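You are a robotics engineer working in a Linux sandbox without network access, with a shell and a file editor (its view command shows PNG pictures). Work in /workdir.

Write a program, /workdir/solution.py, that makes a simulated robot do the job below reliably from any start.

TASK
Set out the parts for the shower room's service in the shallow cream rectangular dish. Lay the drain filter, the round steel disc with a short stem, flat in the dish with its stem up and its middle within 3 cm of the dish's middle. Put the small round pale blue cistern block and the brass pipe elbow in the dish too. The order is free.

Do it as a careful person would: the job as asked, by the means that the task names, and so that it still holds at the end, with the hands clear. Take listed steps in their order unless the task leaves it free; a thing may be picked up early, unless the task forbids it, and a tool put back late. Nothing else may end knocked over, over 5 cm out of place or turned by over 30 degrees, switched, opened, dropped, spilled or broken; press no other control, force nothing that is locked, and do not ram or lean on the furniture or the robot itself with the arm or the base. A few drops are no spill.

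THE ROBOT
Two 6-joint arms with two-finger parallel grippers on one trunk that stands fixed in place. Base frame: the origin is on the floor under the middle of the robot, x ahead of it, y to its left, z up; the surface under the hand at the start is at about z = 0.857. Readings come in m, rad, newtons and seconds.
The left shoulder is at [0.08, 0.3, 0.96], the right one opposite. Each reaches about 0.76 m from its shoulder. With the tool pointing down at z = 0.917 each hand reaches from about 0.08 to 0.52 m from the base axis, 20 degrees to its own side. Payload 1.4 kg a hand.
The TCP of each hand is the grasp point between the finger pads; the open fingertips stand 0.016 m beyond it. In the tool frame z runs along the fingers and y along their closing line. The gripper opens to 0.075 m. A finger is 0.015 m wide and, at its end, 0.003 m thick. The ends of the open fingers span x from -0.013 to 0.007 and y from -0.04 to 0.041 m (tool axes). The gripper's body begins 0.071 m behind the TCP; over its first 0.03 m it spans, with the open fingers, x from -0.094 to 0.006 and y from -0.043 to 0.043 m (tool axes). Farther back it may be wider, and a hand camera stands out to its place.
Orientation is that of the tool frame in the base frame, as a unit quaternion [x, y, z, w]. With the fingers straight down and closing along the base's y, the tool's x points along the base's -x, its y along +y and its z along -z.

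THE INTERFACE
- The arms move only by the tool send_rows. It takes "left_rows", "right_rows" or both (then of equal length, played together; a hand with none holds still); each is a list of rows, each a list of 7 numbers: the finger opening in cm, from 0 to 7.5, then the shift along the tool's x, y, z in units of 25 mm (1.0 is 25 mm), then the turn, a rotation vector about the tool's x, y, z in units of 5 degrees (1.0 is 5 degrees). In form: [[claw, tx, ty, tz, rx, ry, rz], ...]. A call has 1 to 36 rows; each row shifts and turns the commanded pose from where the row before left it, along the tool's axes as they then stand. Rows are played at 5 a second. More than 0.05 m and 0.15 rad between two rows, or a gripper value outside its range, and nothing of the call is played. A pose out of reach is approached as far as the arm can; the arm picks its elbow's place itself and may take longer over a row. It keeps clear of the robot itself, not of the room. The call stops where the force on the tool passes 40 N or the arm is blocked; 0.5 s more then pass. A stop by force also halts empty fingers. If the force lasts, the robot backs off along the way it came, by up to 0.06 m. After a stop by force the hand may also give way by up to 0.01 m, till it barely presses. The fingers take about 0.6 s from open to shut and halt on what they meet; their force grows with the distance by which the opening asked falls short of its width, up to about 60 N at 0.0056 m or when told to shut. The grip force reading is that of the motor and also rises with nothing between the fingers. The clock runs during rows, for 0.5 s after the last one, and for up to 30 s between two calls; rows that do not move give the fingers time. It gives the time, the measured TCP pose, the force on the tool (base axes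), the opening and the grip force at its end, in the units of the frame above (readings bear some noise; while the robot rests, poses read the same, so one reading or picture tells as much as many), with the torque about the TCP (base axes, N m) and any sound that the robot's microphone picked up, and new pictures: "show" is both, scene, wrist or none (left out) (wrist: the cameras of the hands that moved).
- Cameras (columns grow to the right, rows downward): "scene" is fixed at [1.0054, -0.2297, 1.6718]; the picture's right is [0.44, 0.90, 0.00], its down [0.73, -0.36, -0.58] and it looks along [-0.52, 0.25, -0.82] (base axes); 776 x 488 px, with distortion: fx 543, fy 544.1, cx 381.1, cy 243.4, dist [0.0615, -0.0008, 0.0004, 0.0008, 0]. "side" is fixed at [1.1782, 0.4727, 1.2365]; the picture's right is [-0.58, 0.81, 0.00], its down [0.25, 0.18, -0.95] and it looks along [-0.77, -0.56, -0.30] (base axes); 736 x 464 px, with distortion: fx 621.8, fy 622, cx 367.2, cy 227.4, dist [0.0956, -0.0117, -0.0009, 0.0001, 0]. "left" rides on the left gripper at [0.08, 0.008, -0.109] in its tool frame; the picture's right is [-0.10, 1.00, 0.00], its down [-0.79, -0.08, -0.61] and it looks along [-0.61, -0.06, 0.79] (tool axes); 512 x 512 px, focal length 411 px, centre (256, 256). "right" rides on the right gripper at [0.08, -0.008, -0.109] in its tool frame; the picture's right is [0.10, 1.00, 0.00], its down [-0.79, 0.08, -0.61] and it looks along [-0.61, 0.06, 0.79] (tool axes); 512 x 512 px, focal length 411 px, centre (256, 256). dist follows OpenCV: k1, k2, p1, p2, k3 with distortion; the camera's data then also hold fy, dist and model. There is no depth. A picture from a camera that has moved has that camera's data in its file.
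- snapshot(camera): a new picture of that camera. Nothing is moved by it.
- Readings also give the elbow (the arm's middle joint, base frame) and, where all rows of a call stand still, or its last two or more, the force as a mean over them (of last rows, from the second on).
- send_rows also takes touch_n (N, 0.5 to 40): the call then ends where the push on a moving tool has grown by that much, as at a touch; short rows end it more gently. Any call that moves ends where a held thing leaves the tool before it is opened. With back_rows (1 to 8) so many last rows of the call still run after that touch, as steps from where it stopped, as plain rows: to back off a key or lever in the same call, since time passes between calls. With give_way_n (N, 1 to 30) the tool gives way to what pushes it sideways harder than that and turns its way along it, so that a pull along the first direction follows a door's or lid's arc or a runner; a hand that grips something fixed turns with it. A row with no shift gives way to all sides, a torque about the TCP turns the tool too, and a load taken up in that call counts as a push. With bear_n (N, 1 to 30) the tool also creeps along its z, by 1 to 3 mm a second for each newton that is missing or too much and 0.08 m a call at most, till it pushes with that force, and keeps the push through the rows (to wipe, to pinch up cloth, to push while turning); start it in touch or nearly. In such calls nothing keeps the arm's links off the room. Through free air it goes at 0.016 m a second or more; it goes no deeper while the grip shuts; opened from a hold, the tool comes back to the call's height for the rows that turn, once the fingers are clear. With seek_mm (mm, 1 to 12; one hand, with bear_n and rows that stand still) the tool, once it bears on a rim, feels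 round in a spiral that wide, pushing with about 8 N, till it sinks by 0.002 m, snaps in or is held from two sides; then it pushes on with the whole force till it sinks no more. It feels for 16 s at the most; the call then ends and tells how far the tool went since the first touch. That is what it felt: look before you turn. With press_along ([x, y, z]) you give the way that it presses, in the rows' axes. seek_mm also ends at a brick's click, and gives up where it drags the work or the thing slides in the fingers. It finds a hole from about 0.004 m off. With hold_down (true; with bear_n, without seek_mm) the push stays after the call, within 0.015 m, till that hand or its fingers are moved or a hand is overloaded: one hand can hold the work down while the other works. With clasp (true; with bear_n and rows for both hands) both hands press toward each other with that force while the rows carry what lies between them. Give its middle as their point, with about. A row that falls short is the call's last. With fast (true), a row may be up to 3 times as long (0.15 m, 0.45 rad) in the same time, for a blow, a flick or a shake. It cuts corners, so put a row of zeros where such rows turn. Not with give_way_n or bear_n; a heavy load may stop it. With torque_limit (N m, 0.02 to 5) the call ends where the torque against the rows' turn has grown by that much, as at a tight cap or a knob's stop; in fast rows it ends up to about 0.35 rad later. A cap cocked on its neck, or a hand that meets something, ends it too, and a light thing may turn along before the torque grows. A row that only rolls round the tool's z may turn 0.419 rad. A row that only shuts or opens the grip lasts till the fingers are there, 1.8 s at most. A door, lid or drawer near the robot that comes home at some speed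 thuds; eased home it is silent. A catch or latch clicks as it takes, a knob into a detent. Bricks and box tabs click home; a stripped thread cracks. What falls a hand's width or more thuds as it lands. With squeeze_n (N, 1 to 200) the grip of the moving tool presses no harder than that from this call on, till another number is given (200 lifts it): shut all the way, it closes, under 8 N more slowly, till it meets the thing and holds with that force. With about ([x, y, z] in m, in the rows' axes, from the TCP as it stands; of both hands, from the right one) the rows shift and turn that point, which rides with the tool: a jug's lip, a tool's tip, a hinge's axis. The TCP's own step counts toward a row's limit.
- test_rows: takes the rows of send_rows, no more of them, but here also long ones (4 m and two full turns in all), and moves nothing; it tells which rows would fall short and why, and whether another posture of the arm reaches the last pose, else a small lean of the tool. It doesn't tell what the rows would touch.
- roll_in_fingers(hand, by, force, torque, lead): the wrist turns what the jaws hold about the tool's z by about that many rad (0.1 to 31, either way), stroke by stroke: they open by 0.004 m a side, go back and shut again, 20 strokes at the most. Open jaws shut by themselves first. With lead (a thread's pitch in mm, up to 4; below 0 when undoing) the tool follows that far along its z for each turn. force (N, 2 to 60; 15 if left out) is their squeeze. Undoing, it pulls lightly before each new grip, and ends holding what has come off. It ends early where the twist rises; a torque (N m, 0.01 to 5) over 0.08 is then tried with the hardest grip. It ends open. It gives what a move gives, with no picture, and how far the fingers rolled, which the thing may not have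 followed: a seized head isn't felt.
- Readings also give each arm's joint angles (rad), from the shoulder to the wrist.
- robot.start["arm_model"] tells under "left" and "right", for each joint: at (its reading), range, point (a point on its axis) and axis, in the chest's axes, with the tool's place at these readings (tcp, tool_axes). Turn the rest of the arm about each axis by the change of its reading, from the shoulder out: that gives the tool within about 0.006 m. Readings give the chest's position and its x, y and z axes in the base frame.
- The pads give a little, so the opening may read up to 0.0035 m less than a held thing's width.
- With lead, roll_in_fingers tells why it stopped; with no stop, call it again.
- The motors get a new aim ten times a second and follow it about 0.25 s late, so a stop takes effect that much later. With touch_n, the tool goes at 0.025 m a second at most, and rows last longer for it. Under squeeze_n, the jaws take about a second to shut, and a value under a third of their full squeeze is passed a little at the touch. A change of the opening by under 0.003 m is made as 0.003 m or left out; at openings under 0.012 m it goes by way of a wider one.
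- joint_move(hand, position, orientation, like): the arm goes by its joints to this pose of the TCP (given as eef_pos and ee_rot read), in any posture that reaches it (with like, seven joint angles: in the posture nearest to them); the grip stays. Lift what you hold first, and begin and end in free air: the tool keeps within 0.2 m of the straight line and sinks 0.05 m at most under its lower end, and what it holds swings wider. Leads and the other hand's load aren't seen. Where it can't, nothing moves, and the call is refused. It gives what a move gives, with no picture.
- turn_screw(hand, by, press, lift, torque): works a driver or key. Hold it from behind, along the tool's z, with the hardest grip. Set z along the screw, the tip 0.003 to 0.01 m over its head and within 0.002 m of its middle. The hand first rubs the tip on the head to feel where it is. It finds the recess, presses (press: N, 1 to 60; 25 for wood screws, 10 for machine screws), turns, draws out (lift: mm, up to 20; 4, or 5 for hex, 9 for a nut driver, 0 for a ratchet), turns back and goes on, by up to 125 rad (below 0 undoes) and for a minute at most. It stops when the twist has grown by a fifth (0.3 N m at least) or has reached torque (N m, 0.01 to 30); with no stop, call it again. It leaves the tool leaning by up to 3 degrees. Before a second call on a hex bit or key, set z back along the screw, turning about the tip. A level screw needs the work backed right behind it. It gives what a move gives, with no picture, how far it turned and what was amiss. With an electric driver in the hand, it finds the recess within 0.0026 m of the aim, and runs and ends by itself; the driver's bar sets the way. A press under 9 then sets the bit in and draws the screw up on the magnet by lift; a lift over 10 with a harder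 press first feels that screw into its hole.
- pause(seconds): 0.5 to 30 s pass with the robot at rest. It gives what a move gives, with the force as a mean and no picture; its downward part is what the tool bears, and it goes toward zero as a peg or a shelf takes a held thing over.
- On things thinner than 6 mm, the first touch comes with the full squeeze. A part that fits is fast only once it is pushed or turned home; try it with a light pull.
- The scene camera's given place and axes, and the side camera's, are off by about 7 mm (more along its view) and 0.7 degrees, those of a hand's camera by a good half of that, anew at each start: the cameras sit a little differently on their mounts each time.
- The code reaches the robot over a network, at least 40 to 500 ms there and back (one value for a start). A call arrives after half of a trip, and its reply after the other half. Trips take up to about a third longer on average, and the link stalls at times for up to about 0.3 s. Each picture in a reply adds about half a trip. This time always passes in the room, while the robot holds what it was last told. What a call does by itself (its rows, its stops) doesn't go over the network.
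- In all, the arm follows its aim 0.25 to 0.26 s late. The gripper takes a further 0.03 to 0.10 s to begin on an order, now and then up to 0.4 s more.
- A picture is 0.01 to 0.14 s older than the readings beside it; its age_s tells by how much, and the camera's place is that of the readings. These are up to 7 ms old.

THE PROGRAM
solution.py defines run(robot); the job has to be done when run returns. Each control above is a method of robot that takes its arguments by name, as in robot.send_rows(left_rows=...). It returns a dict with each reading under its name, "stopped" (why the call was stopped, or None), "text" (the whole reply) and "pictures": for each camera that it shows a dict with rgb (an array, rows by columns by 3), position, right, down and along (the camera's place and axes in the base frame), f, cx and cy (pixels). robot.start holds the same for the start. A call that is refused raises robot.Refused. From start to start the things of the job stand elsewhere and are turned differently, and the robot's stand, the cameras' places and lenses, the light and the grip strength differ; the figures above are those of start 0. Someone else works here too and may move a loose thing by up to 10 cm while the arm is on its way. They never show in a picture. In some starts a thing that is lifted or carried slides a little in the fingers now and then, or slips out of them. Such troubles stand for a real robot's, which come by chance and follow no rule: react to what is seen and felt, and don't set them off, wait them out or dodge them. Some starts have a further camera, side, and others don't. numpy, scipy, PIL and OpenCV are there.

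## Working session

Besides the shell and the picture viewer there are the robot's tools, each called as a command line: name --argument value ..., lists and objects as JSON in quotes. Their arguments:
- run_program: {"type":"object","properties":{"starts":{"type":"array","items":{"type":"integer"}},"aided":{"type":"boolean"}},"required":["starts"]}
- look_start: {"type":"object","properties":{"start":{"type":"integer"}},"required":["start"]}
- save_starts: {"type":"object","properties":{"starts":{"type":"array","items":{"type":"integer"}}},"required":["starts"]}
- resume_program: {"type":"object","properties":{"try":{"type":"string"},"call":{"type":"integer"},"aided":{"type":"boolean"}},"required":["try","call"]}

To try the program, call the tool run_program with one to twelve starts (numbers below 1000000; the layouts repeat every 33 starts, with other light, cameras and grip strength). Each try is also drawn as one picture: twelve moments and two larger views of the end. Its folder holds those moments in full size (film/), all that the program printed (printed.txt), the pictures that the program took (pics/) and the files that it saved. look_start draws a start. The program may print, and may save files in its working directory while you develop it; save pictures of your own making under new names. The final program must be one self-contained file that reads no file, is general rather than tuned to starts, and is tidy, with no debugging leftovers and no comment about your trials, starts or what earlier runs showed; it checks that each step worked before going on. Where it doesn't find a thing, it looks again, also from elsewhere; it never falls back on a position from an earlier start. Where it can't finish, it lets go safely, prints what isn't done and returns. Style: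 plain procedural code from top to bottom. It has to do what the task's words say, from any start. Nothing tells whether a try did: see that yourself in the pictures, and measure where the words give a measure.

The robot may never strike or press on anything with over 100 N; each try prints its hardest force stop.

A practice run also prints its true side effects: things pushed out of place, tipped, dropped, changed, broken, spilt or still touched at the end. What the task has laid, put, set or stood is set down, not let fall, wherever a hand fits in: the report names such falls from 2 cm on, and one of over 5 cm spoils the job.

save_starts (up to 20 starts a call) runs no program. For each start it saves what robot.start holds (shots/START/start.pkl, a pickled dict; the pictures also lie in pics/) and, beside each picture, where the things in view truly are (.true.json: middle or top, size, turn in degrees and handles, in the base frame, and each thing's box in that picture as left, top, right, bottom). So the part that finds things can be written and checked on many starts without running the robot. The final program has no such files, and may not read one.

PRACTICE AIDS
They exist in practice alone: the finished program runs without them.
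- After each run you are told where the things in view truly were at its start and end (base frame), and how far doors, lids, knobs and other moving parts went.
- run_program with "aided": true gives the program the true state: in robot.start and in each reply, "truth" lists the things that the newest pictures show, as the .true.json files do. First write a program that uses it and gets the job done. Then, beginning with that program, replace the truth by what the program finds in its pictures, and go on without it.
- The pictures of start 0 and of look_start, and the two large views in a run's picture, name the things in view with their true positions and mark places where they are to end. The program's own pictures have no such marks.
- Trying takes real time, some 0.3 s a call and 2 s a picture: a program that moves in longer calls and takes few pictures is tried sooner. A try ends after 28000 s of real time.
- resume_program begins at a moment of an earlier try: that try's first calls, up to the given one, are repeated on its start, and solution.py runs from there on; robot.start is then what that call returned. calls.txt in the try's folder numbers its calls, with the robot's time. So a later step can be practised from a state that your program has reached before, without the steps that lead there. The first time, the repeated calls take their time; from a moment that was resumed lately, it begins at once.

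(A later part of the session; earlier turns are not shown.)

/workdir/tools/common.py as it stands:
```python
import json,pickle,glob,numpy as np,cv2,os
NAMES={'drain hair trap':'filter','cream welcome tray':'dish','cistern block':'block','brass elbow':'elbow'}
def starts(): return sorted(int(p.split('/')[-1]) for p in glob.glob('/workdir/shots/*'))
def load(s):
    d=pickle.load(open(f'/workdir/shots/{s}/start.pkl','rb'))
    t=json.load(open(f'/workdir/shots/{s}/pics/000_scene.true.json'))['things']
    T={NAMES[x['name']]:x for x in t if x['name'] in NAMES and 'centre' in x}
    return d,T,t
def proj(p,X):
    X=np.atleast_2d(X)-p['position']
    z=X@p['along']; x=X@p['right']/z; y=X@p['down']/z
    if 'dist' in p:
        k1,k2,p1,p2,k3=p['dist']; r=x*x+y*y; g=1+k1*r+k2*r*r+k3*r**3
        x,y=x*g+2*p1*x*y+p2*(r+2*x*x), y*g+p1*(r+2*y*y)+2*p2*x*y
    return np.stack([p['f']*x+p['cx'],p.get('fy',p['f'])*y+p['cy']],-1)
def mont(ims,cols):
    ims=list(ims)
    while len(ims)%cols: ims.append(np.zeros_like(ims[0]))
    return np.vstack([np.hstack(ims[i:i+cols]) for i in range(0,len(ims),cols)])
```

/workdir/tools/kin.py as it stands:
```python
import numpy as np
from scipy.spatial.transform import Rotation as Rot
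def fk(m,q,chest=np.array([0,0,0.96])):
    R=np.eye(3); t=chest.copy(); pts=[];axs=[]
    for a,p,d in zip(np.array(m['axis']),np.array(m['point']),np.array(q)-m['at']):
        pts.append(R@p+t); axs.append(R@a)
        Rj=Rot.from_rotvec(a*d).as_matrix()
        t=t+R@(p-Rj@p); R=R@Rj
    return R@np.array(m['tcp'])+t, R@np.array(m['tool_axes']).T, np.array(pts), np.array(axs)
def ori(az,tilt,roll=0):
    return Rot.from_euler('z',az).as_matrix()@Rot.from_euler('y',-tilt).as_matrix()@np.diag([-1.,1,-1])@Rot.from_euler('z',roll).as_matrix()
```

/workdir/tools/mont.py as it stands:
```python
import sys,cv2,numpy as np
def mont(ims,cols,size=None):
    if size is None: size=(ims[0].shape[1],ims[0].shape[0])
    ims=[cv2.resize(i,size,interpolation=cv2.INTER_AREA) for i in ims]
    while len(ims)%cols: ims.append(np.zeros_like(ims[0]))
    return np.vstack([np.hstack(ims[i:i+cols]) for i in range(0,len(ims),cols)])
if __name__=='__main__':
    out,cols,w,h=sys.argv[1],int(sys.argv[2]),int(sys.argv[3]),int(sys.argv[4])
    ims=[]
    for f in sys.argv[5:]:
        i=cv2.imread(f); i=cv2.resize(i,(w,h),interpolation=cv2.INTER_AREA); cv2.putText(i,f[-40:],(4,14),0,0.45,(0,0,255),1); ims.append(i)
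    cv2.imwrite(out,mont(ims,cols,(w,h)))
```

```bash
cd /workdir/runs/003_start0 && ls . pics && head -c 2500 printed.txt; echo; head -3 calls.txt | cut -c1-300; cd /workdir; python3 tools/mont.py view/a.png 2 736 464 $(ls runs/003_start0/pics/*side.png | tail -5) $(ls runs/003_start0/pics/*scene.png | tail -1)
```

```text
.:
calls.txt
film
film.png
log.pkl
pics
printed.txt
solution.py

pics:
000_left.json
000_left.png
000_right.json
000_right.png
000_scene.json
000_scene.png
000_side.json
000_side.png
002_left.json
002_left.png
002_scene.json
002_scene.png
003_left.json
003_left.png
003_scene.json
003_scene.png
004_left.json
004_left.png
004_scene.json
004_scene.png
005_left.json
005_left.png
005_scene.json
005_scene.png
007_left.json
007_left.png
007_scene.json
007_scene.png
021_left.json
021_left.png
022_scene.json
022_scene.png
/workdir/runs/003_start0 True 2
left t 1.4 cmd [0.4 0.3 1. ] err [3.6 2.  1.3] [ 0.2 -1.6  0. ] F [-8.2, 1.6, -3.9] [0.02, -0.18, -0.02] [-0.003, 0.44, 0.0, 1.196, 1.477, 1.574, -0.003] None
left t 4.7 cmd [0.75 0.25 1.1 ] err [-3.6  3.9  1.6] [-0.1  0.5  0.3] F [-13.4, 1.4, -5.0] [0.0, 0.07, 0.03] [0.068, 0.813, 0.0, 0.808, 0.133, 1.573, 0.003] None
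clock: 4.7
left_eef_pos: [0.7464, 0.2539, 1.1016]
left_ee_rot: [0.024, 0.768, -0.022, 0.639]
left_contact_force: [-13.4, 1.4, -5.0]
left_ft_torque: [0.0, 0.07, 0.03]
left_opening: 0.0749
left_grip_force: 0.1
left_joint angles: [0.068, 0.813, 0.0, 0.808, 0.133, 1.573, 0.003]
left_elbow: [0.271, 0.286, 1.141]
right_eef_pos: [0.3971, -0.3009, 0.8846]
right_ee_rot: [0.0, 1.0, 0.003, 0.001]
right_contact_force: [0.7, -0.8, 0.1]
right_ft_torque: [0.01, -0.01, 0.0]
right_opening: 0.0749
right_grip_force: 0.0
right_joint angles: [-0.005, 0.466, 0.0, 1.628, 1.044, 1.564, -0.005]
right_elbow: [0.1988, -0.3008, 1.1959]
left joints allow a turn about the tool's z of: [1.92, -1.92]
chest position: [0.0001, -0.0001, 0.9601]
chest axes: [[1.0, 0.0, 0.0], [0.0, 1.0, 0.0], [0.0, 0.0, 1.0]]
dict_keys(['stopped', 'text', 'clock', 'left_eef_pos', 'left_ee_rot', 'left_contact_force', 'left_ft_torque', 'left_opening', 'left_grip_force', 'left_joint angles', 'left_elbow', 'right_eef_pos', 'right_ee_rot', 'right_contact_force', 'right_ft_torque', 'right_opening', 'right_grip_force', 'right_joint angles', 'right_elbow', "left joints allow a turn about the tool's z of", 'chest position', 'chest axes', 'truth', 'pictures']) dict_keys(['scene', 'left'])
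left t 8.6 cmd [0.75 0.25 1.1 ] err [  2.5   2.5 -12. ] [-0.2  1.  -0.1] F [-2.3, 0.9, -1.1] [-0.04, -0.04, 0.01] [0.15, 0.792, 0.0, 1.063, -0.091, 1.648, -1.553] None
left t 12.4 cmd [0.66 0.16 1.1 ] err [ 2.8 -0.4 -8.1] [ 0.2  0.7 -0.1] F [12.5, -0.5, 3.1] [0.03, 0.07, 0.02] [0.016, 0.677, 0.0, 1.14, -0.082, 0.632, -0.126] None
left t 16.1 cmd [0.66 0.16 1.1 ] err [ 2.6  1.4 -7.4] [-0.   1.   0.2] F [6.9, 0.8, 0.8] [-0.06, 0.17, -0.02] [0.059, 0.539, 0.0, 1.534, -0.349, 0.679, -1.676] None
left t 20.7 cmd [0.66 0.4  1.  ] err [-0.8 -2.9  4.6] [ 0.4 -0.6 -0.5] F [-11.6, -1.0, -2.0] [0.06, -0.1, -0.11] [-0.159, 0.548, 0.0, 1.429, 0.019, 1.578, -0.002] None
left t 22.0 cmd [0.66 0.4  0.94] err [ 1.3 -0.7  9.2] [ 0.4 -0.6 -0.3] F [2.2, 0.5, 2.1] [0.02, 0.13, 0.01] [-0.161, 0.614, 0.0, 1.553, -0.173, 1.581, -0.002] None
left t 23.7 cmd [0.66 0.4  0.93] err [ 1.1 -0.9  9.3] [ 0.4 -0.5 -0.3] F
1 1.4 s send_rows
2 4.7 s send_rows
3 8.6 s send_rows
```

View /workdir/view/a.png

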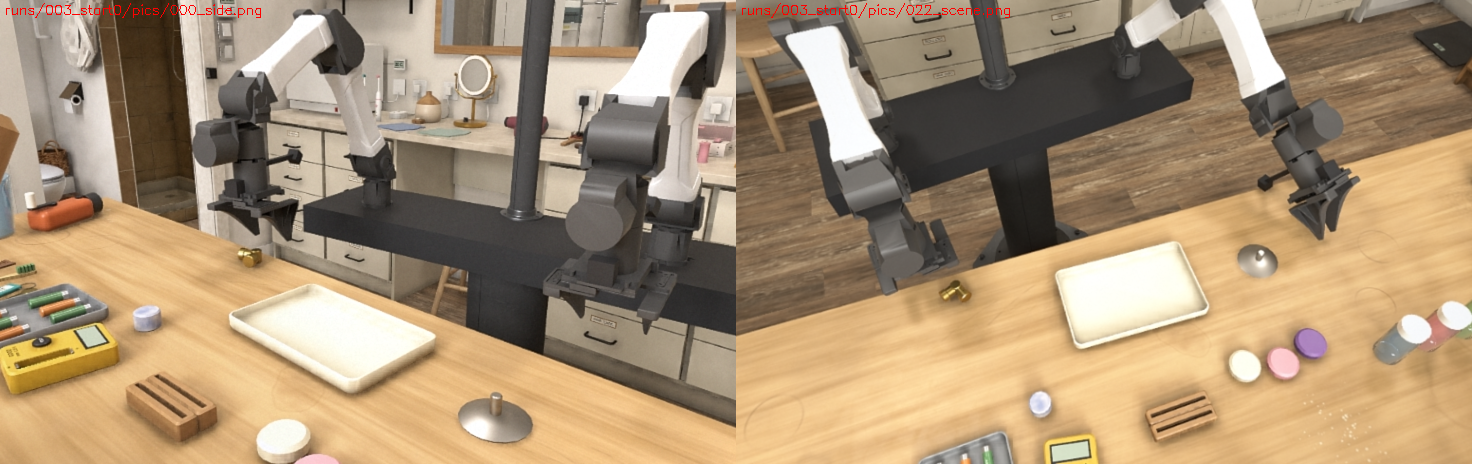

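```bash
cd /workdir; python3 tools/mont.py view/a.png 3 512 512 runs/003_start0/pics/0{02,03,04,05,07,21}_left.png
```

```text
(no output)
```

View /workdir/view/a.png

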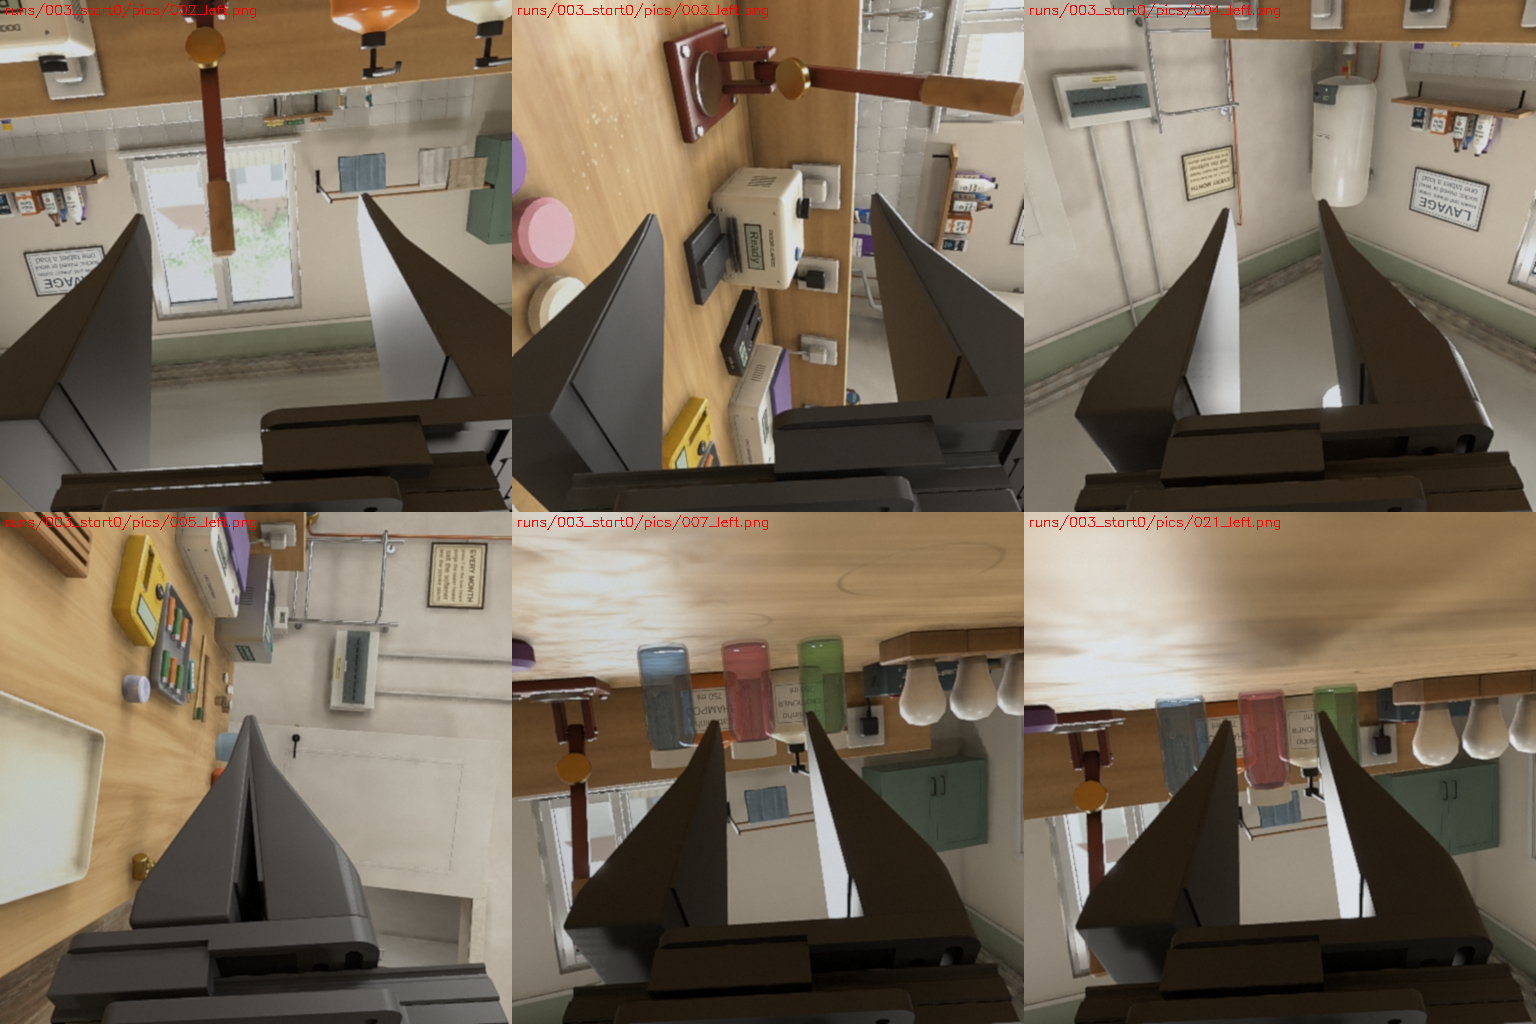

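```bash
cd /workdir && cat > tools/exp.py <<'E'
import numpy as np, pickle, os, sys
from scipy.spatial.transform import Rotation as Rot
def ori(az,tilt,roll=0):
    az,tilt,roll=np.radians([az,tilt,roll])
    return Rot.from_euler('z',az).as_matrix()@Rot.from_euler('y',-tilt).as_matrix()@np.diag([-1.,1,-1])@Rot.from_euler('z',roll).as_matrix()
class E:
    def __init__(s,robot):
        s.robot=robot; s.log=[robot.start]; s.r=robot.start
        s.cmd={h:(np.array(robot.start[h+'_eef_pos']),Rot.from_quat(robot.start[h+'_ee_rot']).as_matrix()) for h in ('left','right')}
    def rows(s,h,p,R,claw,step):
        p0,R0=s.cmd[h]; p=np.array(p,float)
        rv=Rot.from_matrix(R0.T@R).as_rotvec()
        n=int(max(1,np.ceil(np.linalg.norm(p-p0)/step),np.ceil(np.linalg.norm(rv)/0.12)))
        rows=[];Rc=R0
        for i in range(n):
            rows.append([claw,*(Rc.T@(p-p0)/n/0.025),*(np.degrees(rv/n)/5)]); Rc=Rc@Rot.from_rotvec(rv/n).as_matrix()
        return [[float(x) for x in w] for w in rows]
    def go(s,h,p,R,claw=7.5,step=0.03,still=0,**k):
        p=np.array(p,float)
        r=s.robot.send_rows(**{h+'_rows':s.rows(h,p,R,claw,step)+[[claw,0,0,0,0,0,0]]*still},**k); s.cmd[h]=(p,R); r['cmd']=(h,p,R); s.log.append(r); s.r=r
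        Rm=Rot.from_quat(r[h+'_ee_rot']).as_matrix()
        print(h[0],'t',r['clock'],'cmd',p.round(3),'err',((np.array(r[h+'_eef_pos'])-p)*1000).round(1),np.degrees(Rot.from_matrix(Rm@R.T).as_rotvec()).round(1),'F',r[h+'_contact_force'],r[h+'_ft_torque'],r[h+'_joint angles'],r[h+'_opening'],r['stopped'])
        return r
    def save(s): pickle.dump(s.log,open('log.pkl','wb')); print(' '*1800)
E
cat > solution.py <<'E'
import sys; sys.path.insert(0,'/workdir/tools')
from exp import *
def run(robot):
    e=E(robot)
    e.go('left',[0.45,0.30,1.1],ori(0,40))
    for roll in range(-100,101,20):
        z=ori(-25,95,0)[:,2]; R=ori(-25,95,roll)
        e.go('left',np.array([0.66,0.22,1.33])+0.0437*R[:,0],R,still=2,show='both',claw=7.5)
    e.go('left',[0.70,0.3,1.1],ori(0,70,0))
    e.go('left',[0.70,0.3,1.0],ori(0,70,70))
    for x in (0.80,0.81,0.82,0.83,0.84):
        r=robot.test_rows(left_rows=e.rows('left',[x,0.3,1.0],ori(-10,90,80),7.5,0.03)); print(x,r['text'])
    for x in (0.78,0.80,0.81,0.82,0.83,0.84,0.85,0.80):
        e.go('left',[x,0.3,1.0],ori(-10,90,80))
    e.save()
E
```

```text
(no output)
```

run_program --starts '[15]' --aided true

```text
start 15: the program ran to its end; ended at 39 s after 27 calls; force stops 0; side effects: none; picture: runs/004_start15/film.png
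truly, at the start (base frame, m): drain hair trap middle [0.646, 0.197, 0.875], turned 43.0 degrees; cream welcome tray top [0.575, 0.03, 0.864], turned 174.0 degrees; cistern block middle [0.707, -0.283, 0.872], turned 29.0 degrees; cream welcome tray middle [0.575, 0.03, 0.87], turned 174.0 degrees; brass elbow middle [0.555, -0.106, 0.871], turned -55.0 degrees; rechargeable cell middle [0.785, -0.321, 0.871], turned -97.0 degrees; rechargeable cell middle [0.782, -0.353, 0.871], turned -97.0 degrees; rechargeable cell middle [0.779, -0.389, 0.871], turned -99.0 degrees; sewing things drawer middle [0.616, -0.58, 0.684], slid to 0.0 (shut 0.0, open 0.304); cell tray middle [0.821, -0.356, 0.869], turned -95.0 degrees; plain soap round middle [0.825, 0.216, 0.869], turned 85.0 degrees; flat key middle [0.795, -0.472, 0.863], turned 105.0 degrees
truly, at the end (base frame, m): drain hair trap middle [0.646, 0.197, 0.875], turned 43.0 degrees; cream welcome tray top [0.575, 0.03, 0.864], turned 174.0 degrees; cistern block middle [0.707, -0.283, 0.872], turned 29.0 degrees; cream welcome tray middle [0.575, 0.03, 0.87], turned 174.0 degrees; brass elbow middle [0.555, -0.106, 0.871], turned -55.0 degrees; travel bottle middle [0.885, 0.321, 0.908], turned 85.0 degrees; plain soap round middle [0.825, 0.216, 0.869], turned 85.0 degrees; plain soap round middle [0.834, 0.155, 0.869], turned 85.0 degrees; plain soap round middle [0.814, 0.097, 0.869], turned 85.0 degrees; card stand middle [0.84, -0.037, 0.871], turned 85.0 degrees; soap press lever middle [1.116, 0.158, 1.066], turned to -0.0 degrees (shut 0.0, open 66.0); rechargeable cell middle [0.785, -0.321, 0.871], turned -97.0 degrees; rechargeable cell middle [0.782, -0.353, 0.871], turned -97.0 degrees; rechargeable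 cell middle [0.779, -0.389, 0.871], turned -99.0 degrees; sewing things drawer middle [0.616, -0.58, 0.684], slid to 0.0 (shut 0.0, open 0.304); cell tray middle [0.821, -0.356, 0.869], turned -95.0 degrees
truly, parts that move: sewing things drawer slides from 0 (shut) to 304 (open) mm: 0 at the start, 0 to 0 on the way, 0 at the end; soap press lever turns from 0 (shut) to 66 (open) degrees: -0 at the start, -0 to -0 on the way, -0 at the end; spare soaps drawer slides from 0 (shut) to 304 (open) mm: 0 at the start, 0 to 0 on the way, 0 at the end
, -1.395] 0.075 None
l t 35.8 cmd [0.83 0.3  1.  ] err [-0.6  0.1  7.2] [-0.1 -0.7  0.2] F [-15.4, 0.6, -0.2] [-0.05, -0.07, 0.07] [0.024, 1.283, 0.0, 0.62, -0.342, 1.424, -1.395] 0.075 None
l t 36.8 cmd [0.84 0.3  1.  ] err [-1.8 -0.1  8.1] [-0.1 -0.7  0.3] F [-6.4, 0.4, 2.2] [-0.02, -0.08, 0.06] [0.024, 1.431, 0.0, 0.318, -0.19, 1.424, -1.396] 0.075 None
l t 37.7 cmd [0.85 0.3  1.  ] err [-11.8  -0.1   8.3] [-0.1 -0.7  0.3] F [-3.2, 0.0, 1.7] [0.01, -0.09, 0.04] [0.024, 1.431, 0.0, 0.318, -0.19, 1.424, -1.396] 0.075 None
l t 38.8 cmd [0.8 0.3 1. ] err [-10.    0.7  -6.8] [-0.1  0.6  0.2] F [13.2, -1.3, -2.2] [-0.05, 0.12, 0.05] [0.024, 1.047, 0.0, 1.121, -0.586, 1.422, -1.393] 0.075 None
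```

```bash
cd /workdir && tail -n +13 runs/004_start15/printed.txt | cut -c1-420; cat > /tmp/a.py <<'E'
import sys; sys.path.insert(0,'/workdir/tools')
from common import *; from kin import *
L=pickle.load(open('runs/004_start15/log.pkl','rb'))
ims=[]
for r in L[2:13]:
    p=r['pictures']['scene']; P=np.array(r['left_eef_pos']); R=Rot.from_quat(r['left_ee_rot']).as_matrix()
    v=R.T@(p['position']-P); print(v.round(3))
    k=0 if abs(v[1])>abs(v[0]) else 1
    if max(abs(v[:2]))/np.linalg.norm(v[:2])<0.975: continue
    a,b=np.meshgrid(np.arange(-0.22,0.04,0.0004),np.arange(-0.12,0.13,0.0004))
    X=P+a.reshape(-1,1)*R[:,2]+b.reshape(-1,1)*R[:,k]
    uv=proj(p,X).reshape(*a.shape,2).astype(np.float32)
    im=cv2.remap(p['rgb'][...,::-1].copy(),uv[...,0],uv[...,1],cv2.INTER_CUBIC)
    im=(255*(im/255.)**0.65).astype(np.uint8)
    for z in range(-220,40,20):
        for w in range(-120,130,20):
            cv2.circle(im,(int((z+220)*2.5),int((w+120)*2.5)),3 if z==w==0 else 1,(0,0,255),-1)
    cv2.putText(im,'xy'[k]+' down '+str(v.round(2)),(5,15),0,0.5,(255,0,0))
    ims.append(im)
cv2.imwrite('view/a.png',mont(ims,2))
E
python3 /tmp/a.py
```

```text
l t 27.7 cmd [0.7 0.3 1.1] err [-1.2 -1.9  6.3] [ 0.5 -0.6 -0.2] F [-8.8, -0.4, -4.1] [0.06, -0.07, 0.08] [0.005, 0.658, 0.0, 0.92, 0.332, 1.576, -0.007] 0.075 None
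l t 30.5 cmd [0.7 0.3 1. ] err [1.2 2.1 3.6] [-0.3 -0.1  0.2] F [4.9, -1.2, 2.8] [-0.03, 0.11, -0.05] [0.08, 0.651, 0.0, 1.443, -0.176, 1.646, -1.187] 0.075 None
0.8 every row is in reach
0.81 every row is in reach
0.82 every row is in reach
0.83 every row is in reach
0.84 every row is in reach
l t 32.6 cmd [0.78 0.3  1.  ] err [-1.2 -1.2  4.2] [-0.2  0.1  0.1] F [-12.7, 0.9, 3.9] [-0.05, 0.1, 0.01] [0.028, 0.983, 0.0, 1.211, -0.621, 1.424, -1.393] 0.075 None
l t 33.4 cmd [0.8 0.3 1. ] err [-1.4  0.1  6.8] [-0.2 -0.7  0.1] F [-13.7, 0.5, 1.3] [-0.04, -0.08, 0.07] [0.024, 1.075, 0.0, 1.031, -0.55, 1.424, -1.393] 0.075 None
l t 34.2 cmd [0.81 0.3  1.  ] err [-0.5  0.   6.9] [-0.1 -0.6  0.1] F [-13.9, 0.0, -0.1] [-0.07, -0.12, 0.02] [0.024, 1.134, 0.0, 0.916, -0.49, 1.424, -1.395] 0.075 None
l t 35.0 cmd [0.82 0.3  1.  ] err [-0.2 -0.3  7.6] [-0.1 -0.7  0.2] F [-15.9, 0.3, 1.1] [-0.06, -0.1, 0.06] [0.024, 1.201, 0.0, 0.782, -0.424, 1.424, -1.395] 0.075 None
l t 35.8 cmd [0.83 0.3  1.  ] err [-0.6  0.1  7.2] [-0.1 -0.7  0.2] F [-15.4, 0.6, -0.2] [-0.05, -0.07, 0.07] [0.024, 1.283, 0.0, 0.62, -0.342, 1.424, -1.395] 0.075 None
l t 36.8 cmd [0.84 0.3  1.  ] err [-1.8 -0.1  8.1] [-0.1 -0.7  0.3] F [-6.4, 0.4, 2.2] [-0.02, -0.08, 0.06] [0.024, 1.431, 0.0, 0.318, -0.19, 1.424, -1.396] 0.075 None
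l t 37.7 cmd [0.85 0.3  1.  ] err [-11.8  -0.1   8.3] [-0.1 -0.7  0.3] F [-3.2, 0.0, 1.7] [0.01, -0.09, 0.04] [0.024, 1.431, 0.0, 0.318, -0.19, 1.424, -1.396] 0.075 None
l t 38.8 cmd [0.8 0.3 1. ] err [-10.    0.7  -6.8] [-0.1  0.6  0.2] F [13.2, -1.3, -2.2] [-0.05, 0.12, 0.05] [0.024, 1.047, 0.0, 1.121, -0.586, 1.422, -1.393] 0.075 None
                                                                                                                                                                                                                                                                                                                                                                                                                                    
[-0.184 -0.415 -0.053]
[-0.314 -0.344 -0.052]
[-0.416 -0.232 -0.054]
[-0.473 -0.092 -0.055]
[-0.48   0.058 -0.057]
[-0.435  0.202 -0.057]
[-0.345  0.325 -0.06 ]
[-0.214  0.408 -0.059]
[-0.064  0.441 -0.057]
[ 0.085  0.424 -0.06 ]
[ 0.224  0.352 -0.06 ]
```

View /workdir/view/a.png

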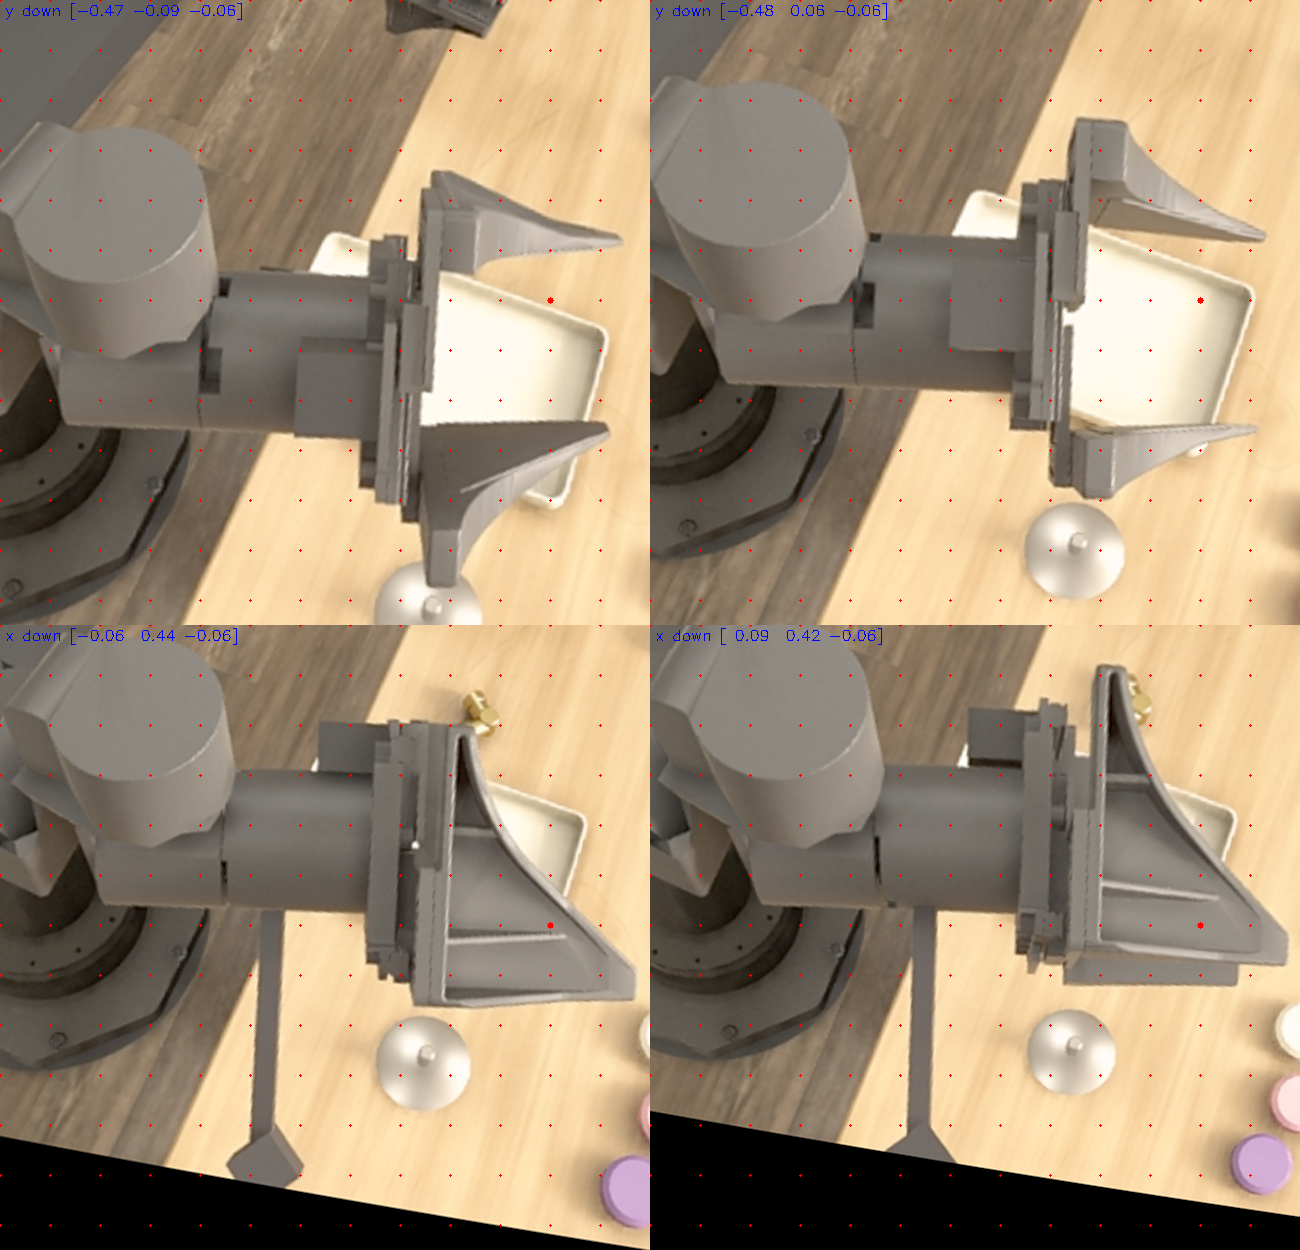

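```bash
cd /workdir && cat >> tools/kin.py <<'E'
def ik(m,p,R,q0):
    q=np.array(q0,float)
    for i in range(60):
        pp,RR,pts,ax=fk(m,q)
        e=np.r_[p-pp,0.2*Rot.from_matrix(R@RR.T).as_rotvec()]
        J=np.vstack([np.cross(ax,pp-pts).T,0.2*ax.T])
        q+=np.linalg.solve(J.T@J+1e-5*np.eye(7),J.T@e)
    return q
E
cat > /tmp/a.py <<'E'
import sys; sys.path.insert(0,'/workdir/tools')
from common import *; from kin import *
np.set_printoptions(suppress=True,linewidth=200)
L=pickle.load(open('runs/004_start15/log.pkl','rb')); m=L[0]['arm_model']['left']
qp=np.array(L[0]['left_joint angles'])
for r in L[1:]:
    q=np.array(r['left_joint angles']); p,R,_,_=fk(m,q)
    Rm=Rot.from_quat(r['left_ee_rot']).as_matrix()
    qc=ik(m,*r['cmd'][1:],q)
    print(((p-r['left_eef_pos'])*1000).round(1),np.degrees(Rot.from_matrix(R@Rm.T).as_rotvec()).round(1),'dq',((q-qp)*1000).round(),'lag',((qc-q)*1000).round()); qp=q
for s in (0,1,7):
  d,_,_=load(s)
  for h in ('left','right'):
    m=d['arm_model'][h]; p,R,pts,ax=fk(m,[0,0,0,0,0,np.pi/2,0]); print(s,h,p.round(4),pts[:,[0,2]].round(4).tolist(),ax.round(2).tolist() if s==0 else '')
    P=d['pictures'][h]; Rm=Rot.from_quat(d[h+'_ee_rot']).as_matrix(); print('   cam',(Rm.T@(P['position']-d[h+'_eef_pos'])).round(4),[(Rm.T@P[k]).round(3) for k in ('right','down','along')])
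E
python3 /tmp/a.py
```

```text
[ 0.1 -0.5 -0.1] [-0.1  0.   0. ] dq [  -2. -405.    0. -219.  -44.   -4.    3.] lag [-3. -9.  0. -6. -6. -3.  2.]
[-0.3  0.7  0.6] [ 0.  -0.2  0. ] dq [  16.  466.    0. -628. -832. -420. 1777.] lag [  3.  14.   0. -12.   3.   4.   9.]
[ 0.5  0.1 -0.2] [ 0. -0. -0.] dq [   0.   11.    0.  -17.    5.    1. -339.] lag [ 3.  4.  0.  3. -2.  3. -1.]
[ 0.4  0.6 -0.4] [-0.1  0.1  0. ] dq [   0.    2.    0.    0.    2.    0. -347.] lag [ 3.  2.  0.  2. -3.  3. -3.]
[0.1 0.5 0.4] [-0.1 -0.1  0.1] dq [   0.    1.    0.    1.   -2.    2. -352.] lag [ 3.  1.  0.  1. -1.  1. -1.]
[-0.3 -0.3  0.1] [-0.  -0.1 -0.1] dq [   2.    4.    0.   -1.    0.    0. -348.] lag [ 1. -3.  0.  1. -0.  1. -2.]
[-0.3  0.3  0.5] [-0.  -0.1  0. ] dq [  -2.    0.    0.    1.   -2.    0. -345.] lag [ 3. -3.  0.  0.  2.  1. -6.]
[-0.2 -0.3 -0.3] [0.  0.  0.1] dq [   2.   -2.    0.   13.   -3.    2. -355.] lag [  1.  -1.   0. -12.   5.  -1.   0.]
[-0.4  0.4  0.5] [-0.1 -0.1  0.1] dq [  -2.    0.    0.   -7.    3.   -2. -347.] lag [ 4. -2.  0. -4.  1.  2. -2.]
[ 0.5 -0.1 -1. ] [ 0.1  0.1 -0. ] dq [   2.    2.    0.    0.   -3.    2. -349.] lag [ 2. -4.  0. -3.  4. -0. -2.]
[-0.2 -0.2  0.2] [0.  0.1 0. ] dq [   0.   -2.    0.    5.    3.    0. -346.] lag [ 2. -2.  0. -7.  0. -0. -5.]
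[ 0.3  0.6 -0.5] [-0.1  0.   0. ] dq [  -2.    2.    0.   -2.    0.   -2. -352.] lag [ 4. -5.  0. -4. -1.  2. -2.]
[-0.  -0.1 -0.6] [0.  0.1 0.1] dq [ -14.  115.    0.  147.  163.  419. 1698.] lag [-5.  9.  0. -1.  1. -5.  7.]
[ 0.2 -0.1 -0.1] [-0.1 -0.1 -0. ] dq [   75.    -7.     0.   523.  -508.    70. -1180.] lag [  4.  -0.   0.  14. -10.   4.  -6.]
[-0.1 -0.3 -0.4] [-0.   0.  -0.2] dq [ -52.  332.    0. -232. -445. -222. -206.] lag [-3. 13.  0. -6. -9. -3. -3.]
[0.1 0.8 1.3] [ 0.  -0.1  0.1] dq [  -4.   92.    0. -180.   71.    0.    0.] lag [ 0. 14.  0. -8.  9. -3. -3.]
[-0.1  0.6  0. ] [ 0.  -0.   0.1] dq [   0.   59.    0. -115.   60.    0.   -2.] lag [-0. 10.  0. -2.  3. -4. -1.]
[ 0.   0.7 -0.2] [0. 0. 0.] dq [   0.   67.    0. -134.   66.    0.    0.] lag [-0.  7.  0.  4.  1. -4. -1.]
[ 0.   0.  -0.7] [0.  0.1 0. ] dq [   0.   82.    0. -162.   82.    0.    0.] lag [-1. 10.  0. -3.  3. -5. -1.]
[ 0.1  0.  -0.4] [ 0.   0.1 -0.1] dq [   0.  148.    0. -302.  152.    0.   -1.] lag [-1.  7.  0.  6. -2. -5. -0.]
[ 0.1  0.  -0.6] [ 0.   0.1 -0.1] dq [0. 0. 0. 0. 0. 0. 0.] lag [ -2. -39.   0. 102. -52.  -6.  -0.]
[-0.1  0.   0.2] [-0.1  0.  -0. ] dq [   0. -384.    0.  803. -396.   -2.    3.] lag [  0.  42.   0. -98.  45.  -1.  -3.]
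0 left [0.064  0.3    1.7092] [[0.06, 0.9191], [0.08, 0.96], [0.08, 0.96], [0.0801, 1.224], [0.02, 1.4689], [-0.0195, 1.5429], [0.02, 1.5782]] [[0.0, 0.0, -1.0], [-0.0, 1.0, 0.0], [0.0, 0.0, 0.0], [-0.0, 1.0, -0.0], [-0.0, 1.0, -0.0], [-1.0, -0.0, -0.0], [0.0, -0.0, -1.0]]
   cam [ 0.08    0.0081 -0.1091] [array([-0.096,  0.995,  0.003]), array([-0.787, -0.074, -0.612]), array([-0.609, -0.061,  0.791])]
0 right [ 0.0638 -0.3     1.7093] [[0.06, 0.9191], [0.08, 0.96], [0.08, 0.96], [0.08, 1.224], [0.0199, 1.469], [-0.0196, 1.543], [0.0199, 1.5783]] [[0.0, 0.0, 1.0], [-0.0, 1.0, 0.0], [0.0, 0.0, 0.0], [-0.0, 1.0, -0.0], [-0.0, 1.0, -0.0], [1.0, 0.0, 0.0], [-0.0, -0.0, 1.0]]
   cam [ 0.0812 -0.0089 -0.1103] [array([0.099, 0.995, 0.002]), array([-0.787,  0.079, -0.611]), array([-0.609,  0.059,  0.791])]
1 left [0.0641 0.3001 1.7094] [[0.06, 0.9191], [0.08, 0.96], [0.08, 0.96], [0.08, 1.224], [0.02, 1.4691], [-0.0195, 1.5431], [0.02, 1.5784]] 
   cam [ 0.0797  0.0078 -0.1093] [array([-0.096,  0.995, -0.002]), array([-0.786, -0.077, -0.613]), array([-0.61 , -0.057,  0.79 ])]
1 right [ 0.0641 -0.3     1.7093] [[0.06, 0.9191], [0.08, 0.96], [0.08, 0.96], [0.08, 1.224], [0.0201, 1.469], [-0.0194, 1.543], [0.0201, 1.5783]] 
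   cam [ 0.0813 -0.0087 -0.1103] [array([ 0.099,  0.995, -0.   ]), array([-0.785,  0.078, -0.615]), array([-0.612,  0.061,  0.789])]
7 left [0.064  0.3    1.7093] [[0.06, 0.9191], [0.0801, 0.96], [0.0801, 0.96], [0.08, 1.2239], [0.0199, 1.4689], [-0.0196, 1.5429], [0.02, 1.5782]] 
   cam [ 0.0798  0.0079 -0.1091] [array([-0.099,  0.995, -0.001]), array([-0.787, -0.079, -0.612]), array([-0.609, -0.06 ,  0.791])]
7 right [ 0.064  -0.3     1.7093] [[0.06, 0.9191], [0.08, 0.96], [0.08, 0.96], [0.08, 1.224], [0.02, 1.4689], [-0.0195, 1.5429], [0.0199, 1.5782]] 
   cam [ 0.0811 -0.0084 -0.1101] [array([ 0.097,  0.995, -0.   ]), array([-0.787,  0.077, -0.612]), array([-0.609,  0.06 ,  0.791])]
```

```bash
cd /workdir && cat > solution.py <<'E'
import sys; sys.path.insert(0,'/workdir/tools')
from exp import *
NAMES={'drain hair trap':'filter','cream welcome tray':'dish','cistern block':'block','brass elbow':'elbow'}
def run(robot):
    e=E(robot)
    def things(r):
        t=r['truth']; t=t['things'] if isinstance(t,dict) else t
        return {NAMES[x['name']]:x for x in t if x['name'] in NAMES and 'centre' in x}
    T=things(robot.start); z0=T['dish']['foot_top_z'][0]
    SH={'left':np.array([.06,.3]),'right':np.array([.06,-.3])}
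    home={}
    for h in SH:
        p,R=e.cmd[h]; d=p[:2]-SH[h]; az=np.degrees(np.arctan2(d[1],d[0]))
        home[h]=(np.r_[SH[h]+0.33*d/np.linalg.norm(d),1.02],ori(az,20))
        e.go(h,p+[0,0,.09],R); e.go(h,*home[h],show='scene' if h=='right' else 'none')
    for h in SH:
        for n in ('dish','filter','elbow','block'):
            c=np.array(T[n]['centre'][:2]); d=c-SH[h]; dist=np.linalg.norm(d); u=d/dist; az=np.degrees(np.arctan2(d[1],d[0]))
            if n=='dish' and dist>0.72: continue
            if n!='dish' and dist>min(np.linalg.norm(c-s) for s in SH.values())+1e-6: continue
            tl=35 if dist<0.6 else 45 if dist<0.65 else 50
            ex=max(0,dist-0.67)
            if n=='dish': views=[(10,0.18,0.22,0),(25,0.15,0.15,30),(25,0.15,0.15,-30),(40,0.16,0.09,0)]
            else: views=[(15,max(0.12,dist-0.47),0.15,0),(tl,0.09+ex,0.11,0),(tl,0.03+ex,0.07,0),(tl,ex,0.055,0)]
            for tilt,back,up,roll in views:
                if dist-back<0.25: continue
                r=e.go(h,np.r_[c-back*u,z0+up],ori(az,tilt,roll),still=1,show='wrist')
                T.update(things(r))
            e.go(h,np.r_[c-(0.08+ex)*u,z0+0.16],e.cmd[h][1])
        e.go(h,*home[h],show='scene')
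    e.save()
E
```

```text
(no output)
```

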